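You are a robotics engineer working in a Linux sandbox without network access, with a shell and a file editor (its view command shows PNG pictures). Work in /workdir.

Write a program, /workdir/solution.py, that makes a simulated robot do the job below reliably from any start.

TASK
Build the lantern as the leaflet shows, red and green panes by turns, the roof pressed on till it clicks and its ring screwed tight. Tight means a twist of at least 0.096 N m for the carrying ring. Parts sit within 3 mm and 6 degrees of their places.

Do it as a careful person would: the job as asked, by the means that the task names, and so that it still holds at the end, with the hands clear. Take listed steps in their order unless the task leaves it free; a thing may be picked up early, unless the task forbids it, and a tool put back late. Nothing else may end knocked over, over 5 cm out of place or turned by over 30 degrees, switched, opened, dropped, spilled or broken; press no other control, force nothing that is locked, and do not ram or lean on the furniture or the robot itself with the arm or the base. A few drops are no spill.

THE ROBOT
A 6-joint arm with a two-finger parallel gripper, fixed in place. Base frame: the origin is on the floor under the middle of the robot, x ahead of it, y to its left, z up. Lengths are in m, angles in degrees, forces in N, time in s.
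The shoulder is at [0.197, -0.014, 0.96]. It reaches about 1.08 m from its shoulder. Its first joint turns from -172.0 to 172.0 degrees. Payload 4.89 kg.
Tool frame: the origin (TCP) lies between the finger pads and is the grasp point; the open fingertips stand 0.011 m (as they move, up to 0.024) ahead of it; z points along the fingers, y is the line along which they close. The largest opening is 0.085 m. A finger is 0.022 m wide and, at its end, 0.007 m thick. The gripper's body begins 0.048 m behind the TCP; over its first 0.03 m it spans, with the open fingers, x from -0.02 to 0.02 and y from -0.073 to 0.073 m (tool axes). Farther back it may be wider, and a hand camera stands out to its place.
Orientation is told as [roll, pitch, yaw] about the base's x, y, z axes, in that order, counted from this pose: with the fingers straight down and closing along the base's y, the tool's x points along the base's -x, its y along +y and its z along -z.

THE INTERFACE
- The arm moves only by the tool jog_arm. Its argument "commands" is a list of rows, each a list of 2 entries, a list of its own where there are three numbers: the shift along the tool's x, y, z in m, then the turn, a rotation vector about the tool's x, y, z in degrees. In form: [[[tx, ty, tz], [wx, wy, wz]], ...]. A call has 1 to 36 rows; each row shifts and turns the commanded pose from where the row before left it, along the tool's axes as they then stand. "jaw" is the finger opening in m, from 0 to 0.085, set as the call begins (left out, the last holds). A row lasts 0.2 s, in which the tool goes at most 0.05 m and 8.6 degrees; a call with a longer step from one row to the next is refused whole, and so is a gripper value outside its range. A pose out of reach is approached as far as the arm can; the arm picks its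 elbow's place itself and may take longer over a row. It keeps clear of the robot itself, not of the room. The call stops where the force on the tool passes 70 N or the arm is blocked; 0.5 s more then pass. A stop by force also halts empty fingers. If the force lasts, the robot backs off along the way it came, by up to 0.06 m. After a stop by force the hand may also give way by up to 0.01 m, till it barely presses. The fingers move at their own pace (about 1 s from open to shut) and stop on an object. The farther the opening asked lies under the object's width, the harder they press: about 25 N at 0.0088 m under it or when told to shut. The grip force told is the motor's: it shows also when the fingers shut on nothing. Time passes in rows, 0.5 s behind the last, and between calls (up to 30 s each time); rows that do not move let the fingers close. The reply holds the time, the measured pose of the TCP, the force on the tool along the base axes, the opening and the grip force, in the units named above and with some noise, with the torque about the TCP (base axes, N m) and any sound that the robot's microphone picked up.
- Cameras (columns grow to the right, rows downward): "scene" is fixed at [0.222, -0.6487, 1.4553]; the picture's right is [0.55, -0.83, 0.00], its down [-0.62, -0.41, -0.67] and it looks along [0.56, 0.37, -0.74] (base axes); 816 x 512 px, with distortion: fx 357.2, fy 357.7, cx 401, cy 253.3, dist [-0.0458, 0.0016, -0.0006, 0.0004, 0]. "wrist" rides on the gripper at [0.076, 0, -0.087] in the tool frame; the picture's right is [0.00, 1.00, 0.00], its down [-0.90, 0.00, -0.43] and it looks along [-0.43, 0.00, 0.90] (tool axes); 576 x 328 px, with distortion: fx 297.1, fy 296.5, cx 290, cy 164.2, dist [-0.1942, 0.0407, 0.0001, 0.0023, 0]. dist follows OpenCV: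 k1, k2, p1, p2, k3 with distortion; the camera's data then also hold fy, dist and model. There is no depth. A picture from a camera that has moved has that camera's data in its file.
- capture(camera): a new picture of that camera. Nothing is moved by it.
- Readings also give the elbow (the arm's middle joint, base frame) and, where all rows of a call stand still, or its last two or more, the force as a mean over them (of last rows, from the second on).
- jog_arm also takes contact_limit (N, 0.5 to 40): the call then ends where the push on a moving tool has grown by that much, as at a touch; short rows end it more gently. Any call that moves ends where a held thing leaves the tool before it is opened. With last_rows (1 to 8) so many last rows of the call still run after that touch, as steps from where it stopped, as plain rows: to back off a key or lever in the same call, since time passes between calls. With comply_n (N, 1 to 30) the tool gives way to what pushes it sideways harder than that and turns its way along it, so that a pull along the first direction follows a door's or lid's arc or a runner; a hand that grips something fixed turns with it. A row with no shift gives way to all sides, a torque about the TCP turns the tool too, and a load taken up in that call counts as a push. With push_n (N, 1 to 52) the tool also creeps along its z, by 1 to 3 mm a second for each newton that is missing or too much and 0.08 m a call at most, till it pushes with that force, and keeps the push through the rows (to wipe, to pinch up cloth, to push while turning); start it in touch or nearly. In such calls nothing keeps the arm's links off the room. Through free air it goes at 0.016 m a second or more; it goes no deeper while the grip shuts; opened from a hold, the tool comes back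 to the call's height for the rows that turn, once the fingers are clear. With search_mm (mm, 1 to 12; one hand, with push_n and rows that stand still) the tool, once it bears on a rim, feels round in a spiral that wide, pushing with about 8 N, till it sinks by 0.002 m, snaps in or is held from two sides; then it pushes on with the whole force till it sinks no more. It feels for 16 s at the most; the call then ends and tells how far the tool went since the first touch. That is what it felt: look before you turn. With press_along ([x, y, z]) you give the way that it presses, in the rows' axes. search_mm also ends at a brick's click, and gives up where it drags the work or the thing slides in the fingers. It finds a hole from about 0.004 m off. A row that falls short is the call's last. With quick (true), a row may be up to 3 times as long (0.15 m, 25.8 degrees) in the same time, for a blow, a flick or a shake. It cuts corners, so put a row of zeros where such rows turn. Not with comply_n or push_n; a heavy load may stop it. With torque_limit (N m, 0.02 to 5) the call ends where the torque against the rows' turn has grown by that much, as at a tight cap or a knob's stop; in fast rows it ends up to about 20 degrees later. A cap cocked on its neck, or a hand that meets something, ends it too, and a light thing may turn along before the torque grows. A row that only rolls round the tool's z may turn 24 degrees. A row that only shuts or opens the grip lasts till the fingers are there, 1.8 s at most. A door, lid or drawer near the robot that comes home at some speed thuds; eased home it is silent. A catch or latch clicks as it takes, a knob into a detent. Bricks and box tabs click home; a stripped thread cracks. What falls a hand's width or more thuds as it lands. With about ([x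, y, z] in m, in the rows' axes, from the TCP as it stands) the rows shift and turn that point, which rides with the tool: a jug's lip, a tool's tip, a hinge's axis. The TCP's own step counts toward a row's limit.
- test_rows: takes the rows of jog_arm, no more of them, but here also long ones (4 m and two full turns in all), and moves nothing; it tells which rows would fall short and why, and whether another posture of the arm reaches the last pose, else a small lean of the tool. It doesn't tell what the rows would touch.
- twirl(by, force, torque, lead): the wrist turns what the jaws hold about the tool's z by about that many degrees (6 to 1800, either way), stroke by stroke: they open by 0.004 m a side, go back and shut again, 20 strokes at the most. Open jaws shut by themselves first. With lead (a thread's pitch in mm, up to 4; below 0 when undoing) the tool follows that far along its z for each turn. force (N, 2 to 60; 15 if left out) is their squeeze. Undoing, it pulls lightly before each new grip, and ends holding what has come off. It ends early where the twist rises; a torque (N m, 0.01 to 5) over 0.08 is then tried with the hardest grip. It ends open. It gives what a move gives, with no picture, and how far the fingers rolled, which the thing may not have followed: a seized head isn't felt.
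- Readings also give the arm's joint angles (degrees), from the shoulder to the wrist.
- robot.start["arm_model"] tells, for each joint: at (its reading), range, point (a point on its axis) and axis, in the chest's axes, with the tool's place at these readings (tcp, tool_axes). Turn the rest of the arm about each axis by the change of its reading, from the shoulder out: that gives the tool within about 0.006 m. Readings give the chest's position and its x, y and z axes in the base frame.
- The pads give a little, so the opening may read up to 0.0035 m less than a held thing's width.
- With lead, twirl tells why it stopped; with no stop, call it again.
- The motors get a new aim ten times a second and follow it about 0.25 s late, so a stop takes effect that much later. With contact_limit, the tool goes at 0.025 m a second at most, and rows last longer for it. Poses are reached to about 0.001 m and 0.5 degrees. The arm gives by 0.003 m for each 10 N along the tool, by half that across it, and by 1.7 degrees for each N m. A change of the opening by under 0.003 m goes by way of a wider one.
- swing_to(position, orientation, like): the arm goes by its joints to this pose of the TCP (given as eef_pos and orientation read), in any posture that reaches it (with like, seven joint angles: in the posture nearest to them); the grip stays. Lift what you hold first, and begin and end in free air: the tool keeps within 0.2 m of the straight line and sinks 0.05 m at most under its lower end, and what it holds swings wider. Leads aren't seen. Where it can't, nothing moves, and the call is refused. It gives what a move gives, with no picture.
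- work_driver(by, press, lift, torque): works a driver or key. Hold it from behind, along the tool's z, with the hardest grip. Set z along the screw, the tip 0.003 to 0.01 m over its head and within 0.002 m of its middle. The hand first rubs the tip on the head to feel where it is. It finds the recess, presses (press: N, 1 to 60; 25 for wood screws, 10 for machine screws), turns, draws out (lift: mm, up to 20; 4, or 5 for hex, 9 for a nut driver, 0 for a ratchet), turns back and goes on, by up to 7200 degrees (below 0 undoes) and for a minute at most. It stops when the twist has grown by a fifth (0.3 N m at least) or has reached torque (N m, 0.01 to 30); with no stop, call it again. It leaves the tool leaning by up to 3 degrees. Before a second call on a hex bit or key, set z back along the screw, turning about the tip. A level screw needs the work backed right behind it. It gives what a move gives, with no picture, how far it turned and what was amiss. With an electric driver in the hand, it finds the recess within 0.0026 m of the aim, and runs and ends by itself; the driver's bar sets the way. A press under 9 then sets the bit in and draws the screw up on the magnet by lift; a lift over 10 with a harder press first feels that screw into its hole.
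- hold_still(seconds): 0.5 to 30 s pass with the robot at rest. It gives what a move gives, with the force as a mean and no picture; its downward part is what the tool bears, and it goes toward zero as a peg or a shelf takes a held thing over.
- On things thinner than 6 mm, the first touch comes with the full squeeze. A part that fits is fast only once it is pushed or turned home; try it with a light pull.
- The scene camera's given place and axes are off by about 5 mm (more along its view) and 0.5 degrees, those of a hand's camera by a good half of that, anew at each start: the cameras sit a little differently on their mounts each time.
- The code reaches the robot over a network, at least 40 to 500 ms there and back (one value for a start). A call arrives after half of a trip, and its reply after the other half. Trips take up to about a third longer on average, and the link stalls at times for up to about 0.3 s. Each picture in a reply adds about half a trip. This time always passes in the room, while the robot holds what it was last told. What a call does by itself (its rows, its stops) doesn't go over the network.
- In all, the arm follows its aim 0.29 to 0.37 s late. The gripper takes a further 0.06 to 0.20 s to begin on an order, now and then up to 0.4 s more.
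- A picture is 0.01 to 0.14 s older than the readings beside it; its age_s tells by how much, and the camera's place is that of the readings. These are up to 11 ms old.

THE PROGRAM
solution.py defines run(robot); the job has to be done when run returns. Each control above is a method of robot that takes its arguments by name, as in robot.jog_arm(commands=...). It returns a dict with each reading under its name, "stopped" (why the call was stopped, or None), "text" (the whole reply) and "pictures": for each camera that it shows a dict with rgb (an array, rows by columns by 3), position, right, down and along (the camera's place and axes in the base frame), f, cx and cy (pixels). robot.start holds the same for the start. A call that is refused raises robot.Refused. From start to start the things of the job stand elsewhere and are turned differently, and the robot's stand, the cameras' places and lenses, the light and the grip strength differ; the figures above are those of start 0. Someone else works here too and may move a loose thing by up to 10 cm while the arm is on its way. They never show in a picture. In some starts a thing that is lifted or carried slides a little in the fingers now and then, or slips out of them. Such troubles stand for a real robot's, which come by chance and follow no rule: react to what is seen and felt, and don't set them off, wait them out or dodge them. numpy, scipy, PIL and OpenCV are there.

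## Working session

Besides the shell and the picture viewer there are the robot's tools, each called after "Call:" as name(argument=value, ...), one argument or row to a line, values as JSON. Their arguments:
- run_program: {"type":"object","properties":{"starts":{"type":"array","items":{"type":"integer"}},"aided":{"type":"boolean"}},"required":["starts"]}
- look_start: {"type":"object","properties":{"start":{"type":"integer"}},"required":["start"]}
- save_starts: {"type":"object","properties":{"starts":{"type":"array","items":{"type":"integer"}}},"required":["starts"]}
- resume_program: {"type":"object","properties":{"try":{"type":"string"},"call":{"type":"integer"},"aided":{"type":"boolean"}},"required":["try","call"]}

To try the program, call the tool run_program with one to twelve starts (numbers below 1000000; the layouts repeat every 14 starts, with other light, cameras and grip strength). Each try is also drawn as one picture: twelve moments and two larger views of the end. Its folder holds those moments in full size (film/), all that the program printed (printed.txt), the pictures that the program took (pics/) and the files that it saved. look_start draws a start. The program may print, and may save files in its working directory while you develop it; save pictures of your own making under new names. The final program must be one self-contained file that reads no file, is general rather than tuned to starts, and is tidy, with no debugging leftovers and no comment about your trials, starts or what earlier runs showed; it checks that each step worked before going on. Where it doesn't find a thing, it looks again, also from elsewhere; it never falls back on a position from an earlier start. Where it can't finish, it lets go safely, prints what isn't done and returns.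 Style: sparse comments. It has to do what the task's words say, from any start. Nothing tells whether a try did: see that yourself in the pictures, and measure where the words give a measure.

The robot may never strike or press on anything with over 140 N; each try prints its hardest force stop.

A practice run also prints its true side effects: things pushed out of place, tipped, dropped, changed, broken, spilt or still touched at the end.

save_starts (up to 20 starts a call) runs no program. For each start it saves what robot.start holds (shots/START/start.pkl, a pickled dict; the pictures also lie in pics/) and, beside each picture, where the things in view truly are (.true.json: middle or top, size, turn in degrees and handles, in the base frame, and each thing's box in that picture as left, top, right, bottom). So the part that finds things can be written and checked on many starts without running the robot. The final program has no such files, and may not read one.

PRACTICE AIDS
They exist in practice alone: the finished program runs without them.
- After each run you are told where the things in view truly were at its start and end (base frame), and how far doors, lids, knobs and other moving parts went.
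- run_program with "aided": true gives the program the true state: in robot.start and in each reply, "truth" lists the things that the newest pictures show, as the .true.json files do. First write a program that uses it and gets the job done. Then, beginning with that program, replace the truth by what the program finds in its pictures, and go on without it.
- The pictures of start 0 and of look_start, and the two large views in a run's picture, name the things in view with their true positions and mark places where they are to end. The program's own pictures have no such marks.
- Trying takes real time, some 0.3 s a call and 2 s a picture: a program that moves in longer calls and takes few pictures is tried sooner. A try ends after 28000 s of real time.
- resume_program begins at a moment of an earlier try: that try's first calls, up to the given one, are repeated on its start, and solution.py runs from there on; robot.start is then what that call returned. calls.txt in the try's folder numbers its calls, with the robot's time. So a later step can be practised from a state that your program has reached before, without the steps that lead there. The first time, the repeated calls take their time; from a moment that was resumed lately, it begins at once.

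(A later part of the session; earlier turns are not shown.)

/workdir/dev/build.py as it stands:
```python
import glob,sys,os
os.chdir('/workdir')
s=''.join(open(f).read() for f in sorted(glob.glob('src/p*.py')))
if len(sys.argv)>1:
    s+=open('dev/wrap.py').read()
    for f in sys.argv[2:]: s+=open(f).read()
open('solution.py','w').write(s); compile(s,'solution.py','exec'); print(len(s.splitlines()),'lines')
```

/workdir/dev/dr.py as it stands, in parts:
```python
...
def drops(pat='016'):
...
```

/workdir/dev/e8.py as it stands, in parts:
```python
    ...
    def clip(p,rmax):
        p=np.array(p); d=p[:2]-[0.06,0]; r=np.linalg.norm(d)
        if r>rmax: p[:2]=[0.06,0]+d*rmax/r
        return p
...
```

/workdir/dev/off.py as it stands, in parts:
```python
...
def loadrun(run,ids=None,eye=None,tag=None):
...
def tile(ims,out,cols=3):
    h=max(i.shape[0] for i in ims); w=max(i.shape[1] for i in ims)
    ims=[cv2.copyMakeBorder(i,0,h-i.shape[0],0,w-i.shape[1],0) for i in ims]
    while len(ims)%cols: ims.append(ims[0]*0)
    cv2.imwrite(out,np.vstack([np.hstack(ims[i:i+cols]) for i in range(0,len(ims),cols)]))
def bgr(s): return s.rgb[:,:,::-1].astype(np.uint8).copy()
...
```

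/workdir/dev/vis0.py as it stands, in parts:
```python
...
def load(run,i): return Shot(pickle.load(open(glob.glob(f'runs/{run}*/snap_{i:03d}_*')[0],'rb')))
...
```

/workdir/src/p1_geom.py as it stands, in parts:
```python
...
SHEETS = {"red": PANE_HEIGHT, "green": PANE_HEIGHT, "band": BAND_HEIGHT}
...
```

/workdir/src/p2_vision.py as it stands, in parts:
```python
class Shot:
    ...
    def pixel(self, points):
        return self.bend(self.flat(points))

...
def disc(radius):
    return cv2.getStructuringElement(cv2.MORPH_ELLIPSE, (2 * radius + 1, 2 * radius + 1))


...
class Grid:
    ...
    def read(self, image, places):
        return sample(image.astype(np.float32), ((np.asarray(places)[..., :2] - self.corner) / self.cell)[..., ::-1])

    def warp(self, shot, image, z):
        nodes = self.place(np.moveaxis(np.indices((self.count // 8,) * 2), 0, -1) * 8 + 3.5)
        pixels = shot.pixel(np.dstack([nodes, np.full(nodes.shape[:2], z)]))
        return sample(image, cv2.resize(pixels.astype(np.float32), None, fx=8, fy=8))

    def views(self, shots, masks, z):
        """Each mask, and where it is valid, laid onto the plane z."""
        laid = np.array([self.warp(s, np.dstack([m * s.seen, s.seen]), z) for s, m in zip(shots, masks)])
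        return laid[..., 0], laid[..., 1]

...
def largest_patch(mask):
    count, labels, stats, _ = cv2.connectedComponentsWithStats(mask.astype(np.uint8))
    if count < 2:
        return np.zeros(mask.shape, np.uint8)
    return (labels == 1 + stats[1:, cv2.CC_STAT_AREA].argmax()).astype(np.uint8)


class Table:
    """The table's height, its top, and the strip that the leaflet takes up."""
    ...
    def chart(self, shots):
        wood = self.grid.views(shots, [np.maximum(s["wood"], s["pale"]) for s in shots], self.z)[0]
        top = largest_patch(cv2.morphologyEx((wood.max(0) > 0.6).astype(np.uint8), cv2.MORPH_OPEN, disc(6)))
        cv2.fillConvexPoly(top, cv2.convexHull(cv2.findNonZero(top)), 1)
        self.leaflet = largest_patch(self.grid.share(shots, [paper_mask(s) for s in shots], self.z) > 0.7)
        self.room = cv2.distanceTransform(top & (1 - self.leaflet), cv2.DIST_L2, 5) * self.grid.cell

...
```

```bash
cd /workdir && python3 dev/build.py && cat dev/wrap.py dev/dr.py dev/t10.py dev/off.py dev/x_drop.py dev/sh.sh dev/t7.py; ls; ls -d tries/* 2>/dev/null | tail -20; nproc; free -g
```

```text
1295 lines


# ---- development logging ----
import pickle as _pk, time as _tm, traceback as _tb
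_JT = open('joints.txt', 'w', buffering=1); _LOG = open('log.txt', 'w', buffering=1); _S = {'n': 0, 'd': 0, 't': 0, 'calls': -1, 'truth': {}}
np.set_printoptions(precision=2, suppress=True, linewidth=220)
def _f(v):
    if isinstance(v, Thing): return '%s@%s' % (v.kind, _f(v.frame))
    if isinstance(v, np.ndarray) and v.shape == (4, 4): return '<%.1f %.1f %.1f y%.1f t%.1f>' % (*at(v), yaw_of(v), np.degrees(np.arccos(min(abs(v[2, 2]), 1))))
    if isinstance(v, np.ndarray): return str(v) if v.size < 13 else '..'
    if isinstance(v, (float, np.floating)): return '%.2f' % v
    if isinstance(v, (tuple, list)): return '(' + ','.join(_f(x) for x in v) + ')' if len(v) < 5 else '..'
    if isinstance(v, (int, str, bool, type(None), np.integer, np.bool_)): return str(v)
    return '.'
def _log(*a): print('%6.1f #%d' % (_S['t'], _S['calls']), ' ' * _S['d'] + ' '.join(map(str, a)), file=_LOG)
def _trace(owner, name, enter=False, extra=None):
    fn = owner[name] if isinstance(owner, dict) else getattr(owner, name)
    def w(*a, **k):
        args = ','.join(_f(x) for x in a if _f(x) != '.')
        if enter: _log('>' + name, args)
        _S['d'] += 1
        try: r = fn(*a, **k)
        except Exception as e:
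            _S['d'] -= 1; _log('!' + name, type(e).__name__, e); raise
        _S['d'] -= 1
        if not enter or r is not None: _log(name, args if not enter else '', '->', _f(r), extra(a, r) if extra else '')
        return r
    if isinstance(owner, dict): owner[name] = w
    else: setattr(owner, name, w)
_trace(globals(), 'refine', extra=lambda a, r: 'd' + _f(inverse(a[2]) @ r[0]))
_trace(globals(), 'search'); _trace(globals(), 'sight_sheet', extra=lambda a, r: 'd' + _f(at(inverse(a[1]) @ r[0])))
for _n in [n for n in vars(Job) if callable(getattr(Job, n)) and n not in ('look', 'assembled', 'safe_height', 'obstacles', 'held_height', 'free_spots', 'drag_path', 'fit', 'best_grasp', 'approach', 'let_go', 'build', '__init__') and not n.startswith('__')]:
    _trace(Job, _n, enter=_n not in ('plan', 'mean_twist', 'base_stayed', 'choose_site'))
_trace(Arm, 'feel', extra=lambda a, r: _f(a[0].tool) + ' F' + _f(a[0].force)); _trace(Arm, 'grip')
_trace(Arm, 'settle', extra=lambda a, r: 'miss' + _f(apply(a[1], (0, 0, a[2] if len(a) > 2 else 20)) - apply(a[0].tool, (0, 0, a[2] if len(a) > 2 else 20))))
_read = Arm.read
def _read2(self, reply):
    _read(self, reply); _S['rep'] = reply; _S['t'] = reply['time']; _S['calls'] += 1
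    odd = {k: v for k, v in reply.items() if k not in ('stopped', 'text', 'time', 'eef_pos', 'orientation', 'ft_force', 'wrist_torque', 'gripper_width', 'grasp_force', 'joint angles', 'elbow', "joints allow a turn about the tool's z of", 'chest position', 'chest axes', 'truth', 'pictures', 'mean force', 'arm_model') and not k.startswith('stopped') and 'so far' not in k}
    if odd or (self.stopped and 'as much as was asked' not in self.stopped): _log('**', self.stopped.split('; the comm')[0], odd, _f(self.tool), 'w%.1f' % self.opening)
    _JT.write('%.1f #%d %s %s w%.1f F%s T%s %s\n' % (_S['t'], _S['calls'], _f(self.tool), reply['joint angles'], self.opening, reply.get('mean force', reply['ft_force']), reply['wrist_torque'], self.stopped[:60]))
    if abs(reply['joint angles'][6] - Posture(self.tool).roll) > 3: _log('** roll', reply['joint angles'], Posture(self.tool).roll)
Arm.read = _read2
def _truth(ts):
    for t in ts:
        n = t['name']; c = np.array(t['centre']) * 1000; sheet = 'pane' in n or 'band' in n
        old = _S['truth'].setdefault(n, [])
        if not sheet: del old[:-1]
        if not any(length(c - o) < 1.8 and abs(t['tilt'] - ot) < 3 for o, ot in old):
            if not sheet or t['tilt'] > 2 or not any(abs(c[2] - z) < 1.1 for z in (779, 762)): _log('TRUTH', n, c, 'yaw', t['yaw'], 'tilt', t['tilt'])
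            old.append((c, t['tilt']))
_run = run
def run(robot):
    class R:
        Refused = robot.Refused; start = robot.start
        def __getattr__(self, n): return getattr(robot, n)
        def capture(self, **k):
            rep = robot.capture(**k); d = dict(rep['pictures'][k['camera']])
            _truth(rep.get('truth') or []); _S['calls'] += 1; out = rep; rep = {**_S['rep'], **rep}
            Rm = Rotation.from_euler('xyz', rep['orientation'], degrees=True).as_matrix() @ np.diag([-1., 1, -1])
            d.update(p=np.array(rep['eef_pos']), R=Rm, rep={a: b for a, b in rep.items() if a != 'pictures'}, mount=_S['eye'].mount, wood=_S['eye'].wood)
            _pk.dump(d, open('snap_%03d_x.pkl' % _S['n'], 'wb')); _log('snap', _S['n']); _S['n'] += 1
            return out
    _init = Eye.__init__
    def _i(self): _init(self); _S['eye'] = self
    Eye.__init__ = _i
    t0 = _tm.time()
    try: _run(R())
    except Exception: _tb.print_exc(); _log(_tb.format_exc())
    _log('END real %.0f s, cpu %.0f' % (_tm.time() - t0, _tm.process_time()), 'mount', _f(at(_S['eye'].mount)))
exec(open('/workdir/dev/off.py').read())
NAME={'band':'pierced band','red':'red glass pane','green':'green glass pane','ring':'carrying ring','cup':'candle cup','tea':'tea light','roof':'lantern roof'}
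def drops(pat='016'):
    for r in sorted(glob.glob(f'runs/{pat}*')):
        run=os.path.basename(r)
        for f in sorted(glob.glob(r+'/drop_*.pkl')):
            d=pickle.load(open(f,'rb')); eye=Eye(); sh=loadrun(run,range(d['n']-4,d['n']),eye); eye.mount,eye.wood=sh[0].d['mount'],sh[0].d['wood']
            T=[t for s in sh for t in s.d['rep']['truth'] if t['name']==NAME[d['kind']] and not any(k==d['kind'] and length(at(F)[:2]-np.array(t['centre'][:2])*1000)<7 for k,F in d['known'])]
            d.update(run=run,shots=sh,truth=min(T,key=lambda t:length(np.array(t['centre'][:2])*1000-d['centre'][:2])) if T else None)
            yield d
exec(open('/workdir/dev/dr.py').read())
def face(xs,ys,zs): return np.stack(np.meshgrid(xs,ys,zs),-1).reshape(-1,3)
def rim(h):
    p=face(np.linspace(-25.5,25.5,14),[0],np.linspace(1,h-1,int(h/4)+1)); edge=(abs(p[:,0])>25)|(abs(p[:,2]-h/2)>h/2-1.5)
    return np.vstack([p[edge],p[edge],p[~edge][::3]])
EDGE=[box((-26.5,26.5),(-1.5,1.5),(27.99,28))]
LOOKS={'red':[(SHAPES['red'],rim(62),180)],'green':[(SHAPES['red'],rim(62),180)],'band':[(SHAPES['band'],rim(28),180),(EDGE,face(np.linspace(-26,26,27),[-.6,.6],[28]),0)],
 'cup':[(SHAPES['cup'],probes(SHAPES['cup'],200),180)],'ring':[(SHAPES['ring'],probes(SHAPES['ring'],200),110)],'roof':[(SHAPES['roof'],probes(SHAPES['roof'],200),30)],'tea':[(SHAPES['tea'],lathe([(18,17),(10,17)],24),0)]}
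def col(k): return {'red':'red glass','green':'green glass','band':'tin','tea':'white'}.get(k,'brass')
ims=[]; tables={}; prev={}
for d in drops():
    k=d['kind']; sh=d['shots']; t=d['truth']
    if len(sys.argv)>1 and k not in sys.argv[1:]: continue
    if d['run'] not in tables:
        ov=loadrun(d['run'],range(8)); ov[0].eye.mount=sh[0].eye.mount; tb=Table(ov); tb.z=d['z']; tb.chart(ov); tables[d['run']]=tb; prev[d['run']]=[]
    tb=tables[d['run']]
    t0=time.time(); known=[Thing(a,F) for a,F in d['known'] if a!='rack']
    tr=[np.array(x['centre'])*1000 for x in json.load(open(f"shots/{int(d['run'][9:])%14}/pics/000_scene.true.json"))['things']]
    for o in known:
        if o.kind in SHEETS: o.frame[:2,3]=min(tr,key=lambda c:length(c[:2]-o.place[:2]))[:2]+.7
    known+=prev[d['run']]
    same=[p for o in known if col(o.kind)==col(k) for p in o.parts()]; other=[p for o in known if col(o.kind)!=col(k) for p in o.parts()]
    masks=[s[col(k)] for s in sh]; W=[s.seen*tb.backdrop(s)*(1-paper_mask(s))*(1-s.silhouette(same,3))*(1-s.silhouette(other,1)*(1-m)) for s,m in zip(sh,masks)]
    g=Grid(d['centre'],140,2.5); res=[]
    for shape,p,tl in LOOKS[k]:
        sc,F=tumble_search(g,d['z'],sh,masks,W,p,tb.allows(g.places()),(0,tl))
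        piv=F@pose(p.mean(0)); a=15*(tl>0)
        for s,w in zip(sh,W): s.seen0,s.seen=s.seen,w
        F,sup=refine(sh,shape,F,(6,6,6,a,a,15),col(k),(10,7,5,3,2,2),pivot=piv)
        for s in sh: s.seen=s.seen0
        res.append((sc,F,sup))
    sc,F,sup=res[0] if res[0][2].mean()>.45 or len(res)==1 else res[1]
    prev[d['run']].append(Thing(k,F))
    H={'cup':50.2,'ring':48.5,'tea':17,'roof':73.5,**SHEETS}[k]; c=apply(F,(0,0,H/2)); tilt=np.degrees(np.arccos(min(abs(F[2,2]),1)))
    print(d['run'][9:],d['n'],k,*['%.2f/%.2f'%(r[0],r[2].mean()) for r in res],'tilt %.0f'%tilt,*((t['tilt'],(c-np.array(t['centre'])*1000).round(1)) if t else (c.round(),)))
    for i in (1,3):
        s=sh[i]; im=cv2.getRectSubPix(draw(s,[(k,F)],1),(110,110),tuple(map(float,np.clip(s.pixel(c),0,(575,327))))); cv2.putText(im,f"{d['run'][9:]}:{d['n']}",(2,10),0,.38,(0,255,255),1); ims.append(im)
tile(ims,'v/a.png',12)
import glob,pickle,os,sys,json,time
os.chdir('/workdir')
for f in sorted(glob.glob('src/p*.py')): exec(compile(open(f).read(),f,'exec'))
np.set_printoptions(precision=2,suppress=True,linewidth=200)
def loadrun(run,ids=None,eye=None,tag=None):
    fs=sorted(glob.glob(f'runs/{run}/snap_*.pkl'))
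    if ids is not None: fs=[f for f in fs if int(os.path.basename(f)[5:8]) in ids]
    if tag: fs=[f for f in fs if tag in os.path.basename(f)]
    new=eye is None; eye=eye or Eye(); out=[]
    for f in fs:
        d=pickle.load(open(f,'rb')); T=np.eye(4); T[:3,:3]=d['R']; T[:3,3]=d['p']*1000
        s=Shot(d,T,d['rep']['gripper_width']*1000,eye); s.tag=os.path.basename(f)[5:-4]; s.d=d; out.append(s)
    if new: eye.wood=wood_colour(out[:8])
    return out
def truth(s):
    T=json.load(open(f'shots/{s%14}/pics/000_scene.true.json'))['things']
    return [(t['name'],np.array(t['centre'])*1000,t['yaw']) for t in T]
def tile(ims,out,cols=3):
    h=max(i.shape[0] for i in ims); w=max(i.shape[1] for i in ims)
    ims=[cv2.copyMakeBorder(i,0,h-i.shape[0],0,w-i.shape[1],0) for i in ims]
    while len(ims)%cols: ims.append(ims[0]*0)
    cv2.imwrite(out,np.vstack([np.hstack(ims[i:i+cols]) for i in range(0,len(ims),cols)]))
def bgr(s): return s.rgb[:,:,::-1].astype(np.uint8).copy()
def masks(s):
    im=np.zeros(s.rgb.shape,np.float32)
    for k,c in dict(wood=(30,50,80),pale=(255,120,0),brass=(0,220,255),red=(0,0,255),green=(0,200,0),white=(255,255,255)).items():
        m=s[k][...,None]; im=im*(1-m)+m*np.array(c)
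    im=im.astype(np.uint8)
    cs=cv2.findContours((s.seen<.5).astype(np.uint8),cv2.RETR_LIST,cv2.CHAIN_APPROX_NONE)[0]; cv2.drawContours(im,cs,-1,(255,0,255),1)
    return im
def draw(shot,frames,sc=1.5,im=None):
    im=cv2.resize(bgr(shot),None,fx=sc,fy=sc,interpolation=cv2.INTER_CUBIC) if im is None else im
    for shape,F in frames:
        if isinstance(shape,str): shape=SHAPES[shape]
        for p in (outline(shot,[apply(F,q) for q in shape],gap=2)[1]+.5)*sc-.5: cv2.circle(im,tuple(np.round(p).astype(int)),0,(255,255,0),-1)
    return im
def ps(F): return '%7.2f %7.2f %7.2f yaw %6.2f'%(*at(F),yaw_of(F))
def hs(eye): return np.r_[at(eye.mount),turn_between(np.eye(4),eye.mount)]

def _build(self):
    self.roll_wanted = 0
    self.survey(); self.calibrate()
    rng = np.random.default_rng(int(abs(self.arm.robot.start['pictures']['wrist']['f'] * 10)))
    for kind, near in (('band', 1), ('band', 0), ('green', 1), ('red', 0), ('ring', 0), ('cup', rng.integers(2)), ('tea', 0), ('band', 1), ('red', 1), ('green', 0), ('roof', 0)):
        thing = min((t for t in self.loose if t.kind == kind), key=lambda t: radius(t.place) + 100 * rng.random())
        try:
            self.pick(thing)
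            if near: goal = pose([*rng.normal(size=2) * 1.5, rng.uniform(5, 30)]) @ self.arm.tool
            else:
                u = rng.uniform(.15, .6); p = thing.place * (1 - u) + self.base.place * u
                if length(p - self.base.place) < 100: p = self.base.place + (p - self.base.place) * 100 / length(p - self.base.place)
                goal = within_reach(tool_pose([p[0], p[1], self.safe_height()], yaw_of(self.arm.tool) + rng.normal() * 20))
            self.arm.travel(goal, at(goal)[2])
            self.arm.holding = False; self.held = None
            self.arm.jog([[(0, 0, 0), (0, 0, 0)] if near else [(rng.normal() * 8, rng.normal() * 8, 0), (0, 0, 0)]] * 4, opening=GRIPS[kind][3] + 6)
        except Trouble as e:
            self.held = None; goal = self.arm.tool
        self.loose.remove(thing)
        centre = at(goal) * (1, 1, 0) + UP * (self.table.z + 15)
        _log('DROPPED', kind, near, centre, _S['n'])
        for turn, slant in ((-125, 35), (-45, 42), (45, 42), (125, 35)):
            for dist in (200, 240, 290, 350):
                g = within_reach(view_pose(centre, dist, bearing(centre) + turn, slant))
                if clearance(g, hand_balls(85), self.obstacles()) > 20: break
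            self.arm.travel(g, self.safe_height(), 85); self.look()
        _pk.dump(dict(kind=kind, centre=centre, n=_S['n'], z=self.table.z, known=[(t.kind, t.frame) for t in [self.base] + self.loose + self.racks]), open('drop_%03d.pkl' % _S['n'], 'wb'))
    self.sweep()
Job.build = _build
#!/bin/bash
f=/workdir/runs/$1/log.txt
flt() { grep -v -E "\*\* +\{'hardest|as much as was asked \{'hardest" $f; }
if [ "$2" = "" ]; then flt | grep -E "\*\*|!|END|>seek|>measure_base|>drag|>set_down|>change_slot|Trace|Error|Not done|>install|>right|>recover" | grep -v -E "!take|!install|!bring|'snap'" | cut -c1-150 | sed 's/ t0\.[0-9]>/>/g; s/>install \([a-z]*\).*/>\1/; s/  */ /g; s/stopped in row//' | awk '{ if ($3 ~ /^>(cup|tea|red|green|band|roof|ring)$/) printf "%s@%d ", $3, $1; else printf "\n%s\n", $0 }' | grep -v '^$' | head -${N:-30}
else flt | awk -v a=$2 -v b=${3:-1e9} '$1>=a && $1<=b' | grep -v -E ">sight|>take|sight  ->|>check_hold|>bring|>lower_into" | sed 's/ t0\.[0-9]>/>/g; s/refine .*-> (/refine (/; s/sight_sheet .*-> (/sheet (/; s/settle .*None/settle/; s/feel .*->/feel/; s/  */ /g' | cut -c1-150 | head -${N:-45}; fi
exec(open('/workdir/dev/off.py').read())
class FT:
    z=740.; grid=Grid((620,-370),620,3)
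    def allows(s,p,m=6): p=np.asarray(p); return (p[...,0]-p[...,1])/2**.5>s.edge+m
    def leaflet_rim(s): return np.zeros((0,2))
for st in range(14):
    j=Job.__new__(Job); j.table=FT(); j.loose=[]; j.racks=[]; j.built=[]; j.held=None
    for n,c,y in truth(st):
        k={'lantern base':'base','lantern roof':'roof','candle cup':'cup','tea light':'tea','pierced band':'band'}.get(n,n.split()[0])
        t=Thing(k,standing([c[0],c[1],748 if k in SHEETS else 740],y))
        if k=='base': j.base=t
        else: j.loose.append(t)
    for ks in (('red','green'),('band',)):
        ss=[t for t in j.loose if t.kind in ks]; r=Thing('rack',standing(np.mean([t.place for t in ss],0)-8*UP,-45)); j.racks.append(r)
        for t in ss: t.rack=r
    j.table.edge=min((t.place[0]-t.place[1])/2**.5 for t in j.loose+[j.base])-90
    sh=min(length(s.place-j.base.place) for s in j.loose if s.kind in SHEETS)
    out=f'{st}: base r{radius(j.base.place):.0f} sheet {sh:.0f}'
    if radius(j.base.place)>SITE_RADIUS or sh<120:
        g=j.choose_site(j.obstacles(j.base)); small=[t for t in j.loose if t.kind in('cup','tea')]; g2=j.choose_site(j.obstacles(j.base,*small))
        out+=f' drag {None if g is None else length(g-j.base.place[:2]).round()} {length(g2-j.base.place[:2]):.0f}'
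        j.base.frame=standing([*g2,740],yaw_of(j.base.frame))
    t0=time.time()
    for t in j.loose:
        c=j.plan(t)
        if c is None: out+=f' {t.kind}:NONE'; continue
        h,b,o,w=GRIPS[t.kind]; tool=grasp_pose(apply(t.frame,(0,0,h)),b,w,*c); cl=clearance(tool,hand_balls(o),j.obstacles(t,getattr(t,'rack',None)))
        if c[1] or cl<10: out+=f' {t.kind}:y{wrap(c[0]-bearing(t.place)):.0f},l{c[1]},c{cl:.0f}'
    print(out,round(time.time()-t0,1))
dev
pics
runs
shots
solution.py
src
start0
v
2
               total        used        free      shared  buff/cache   available
Mem:               3           0           3           0           0           3
Swap:              0           0           0
```

```bash
cd /workdir && ls runs | tr '\n' ' '; cat > dev/t11.py <<'E'
exec(open('/workdir/dev/dr.py').read())
ims=[]
for r in sorted(glob.glob('runs/016*')):
    ov=loadrun(os.path.basename(r),range(8)); d=pickle.load(open(sorted(glob.glob(r+'/snap_*'))[15],'rb')); ov[0].eye.mount=d['mount']
    tb=Table(ov); tb.z=740; tb.chart(ov); g=tb.grid
    hits,seen=g.views(ov,[np.maximum(s['wood'],s['pale']) for s in ov],740)
    rgb=sum(g.warp(s,s.rgb*s.seen[...,None],740) for s in ov)/(seen.sum(0)[...,None]+1e-3)
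    im=np.clip(rgb[...,::-1],0,255).astype(np.uint8).copy()
    cv2.drawContours(im,cv2.findContours((tb.room>6).astype(np.uint8),cv2.RETR_LIST,cv2.CHAIN_APPROX_NONE)[0],-1,(0,255,255),1)
    sh=(hits.sum(0)/(seen.sum(0)+.1))
    top=largest_patch(cv2.morphologyEx((sh>.75).astype(np.uint8),cv2.MORPH_OPEN,disc(4))); cv2.drawContours(im,[cv2.convexHull(cv2.findNonZero(top))],-1,(255,0,255),1)
    ims+=[im]
tile(ims,'v/a.png',4)
E
python3 dev/t11.py
```

```text
002_start0 003_start0 004_start0 005_start0 006_start0 007_start0 008_start0 009_start0 010_start0 011_start1 011_start10 011_start2 011_start3 011_start6 011_start7 012_start0 013_start0 014_start1 014_start2 014_start3 014_start5 015_start10 015_start11 015_start12 015_start13 015_start16 015_start3 015_start4 015_start5 015_start6 015_start7 015_start8 015_start9 016_start18 016_start22 016_start27 016_start28 
```

View /workdir/v/a.png

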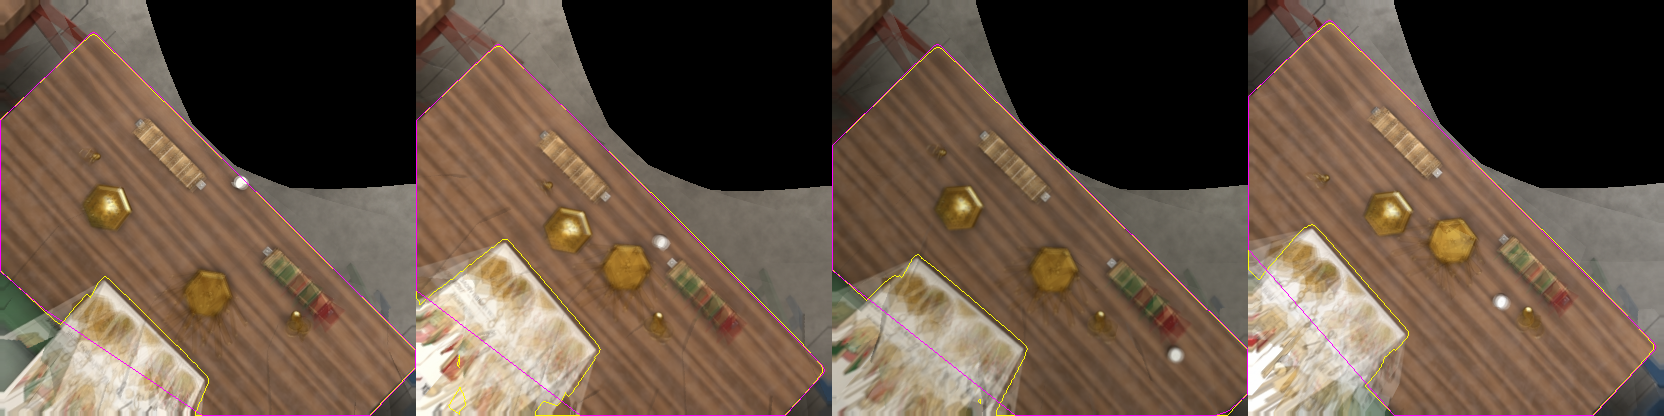

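```bash
cd /workdir && cat > dev/t12.py <<'E'
exec(open('/workdir/dev/dr.py').read())
ims=[]
for d in drops():
    k=d['kind']; t=d['truth']
    if k not in SHEETS: continue
    print(d['run'][9:],d['n'],k,t and (np.round(np.array(t['centre'])*1000).tolist(),t['yaw'],t['tilt']))
    if t and t['tilt']>3:
        for s in d['shots']:
            c=np.array(t['centre'])*1000
            im=cv2.getRectSubPix(bgr(s),(130,130),tuple(map(float,np.clip(s.pixel(c),0,(575,327))))); cv2.putText(im,f"{d['run'][9:]}:{d['n']}",(2,10),0,.38,(0,255,255),1); ims.append(im)
tile(ims,'v/a.png',12)
E
python3 dev/t12.py
```

```text
18 18 band ([468.0, -408.0, 771.0], -45.0, 0)
18 23 band ([576.0, -385.0, 754.0], -27.0, 0)
18 28 green ([732.0, -138.0, 779.0], -45.0, 0)
18 33 red ([823.0, -156.0, 741.0], -13.0, 90)
18 53 band ([352.0, -522.0, 762.0], -46.0, 0)
18 58 red ([864.0, -14.0, 778.0], -45.0, 45)
18 63 green ([732.0, -138.0, 779.0], -45.0, 0)
22 18 band ([503.0, -443.0, 771.0], -45.0, 0)
22 23 band ([588.0, -396.0, 754.0], -27.0, 0)
22 28 green ([713.0, -239.0, 752.0], -25.0, 90)
22 33 red ([827.0, -259.0, 741.0], 59.0, 90)
22 53 band ([381.0, -569.0, 758.0], -45.0, 90)
22 58 red ([884.0, -64.0, 779.0], -45.0, 0)
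22 63 green ([781.0, -222.0, 754.0], -48.0, 94)
27 18 band ([504.0, -371.0, 771.0], -45.0, 0)
27 23 band ([605.0, -345.0, 754.0], -27.0, 0)
27 28 green ([785.0, -91.0, 778.0], -45.0, 45)
27 33 red ([802.0, -153.0, 771.0], -12.0, 0)
27 53 band ([392.0, -486.0, 771.0], -45.0, 0)
27 58 red ([897.0, 21.0, 778.0], -45.0, 45)
27 63 green ([801.0, -76.0, 779.0], -45.0, 7)
28 18 band ([422.0, -453.0, 758.0], -45.0, 90)
28 23 band ([528.0, -408.0, 754.0], -34.0, 0)
28 28 green ([697.0, -174.0, 779.0], -45.0, 0)
28 33 red ([772.0, -231.0, 766.0], 71.0, 90)
28 53 band ([312.0, -567.0, 758.0], -46.0, 90)
28 58 red ([826.0, -47.0, 778.0], -45.0, 45)
28 63 green ([697.0, -174.0, 779.0], -45.0, 0)
```

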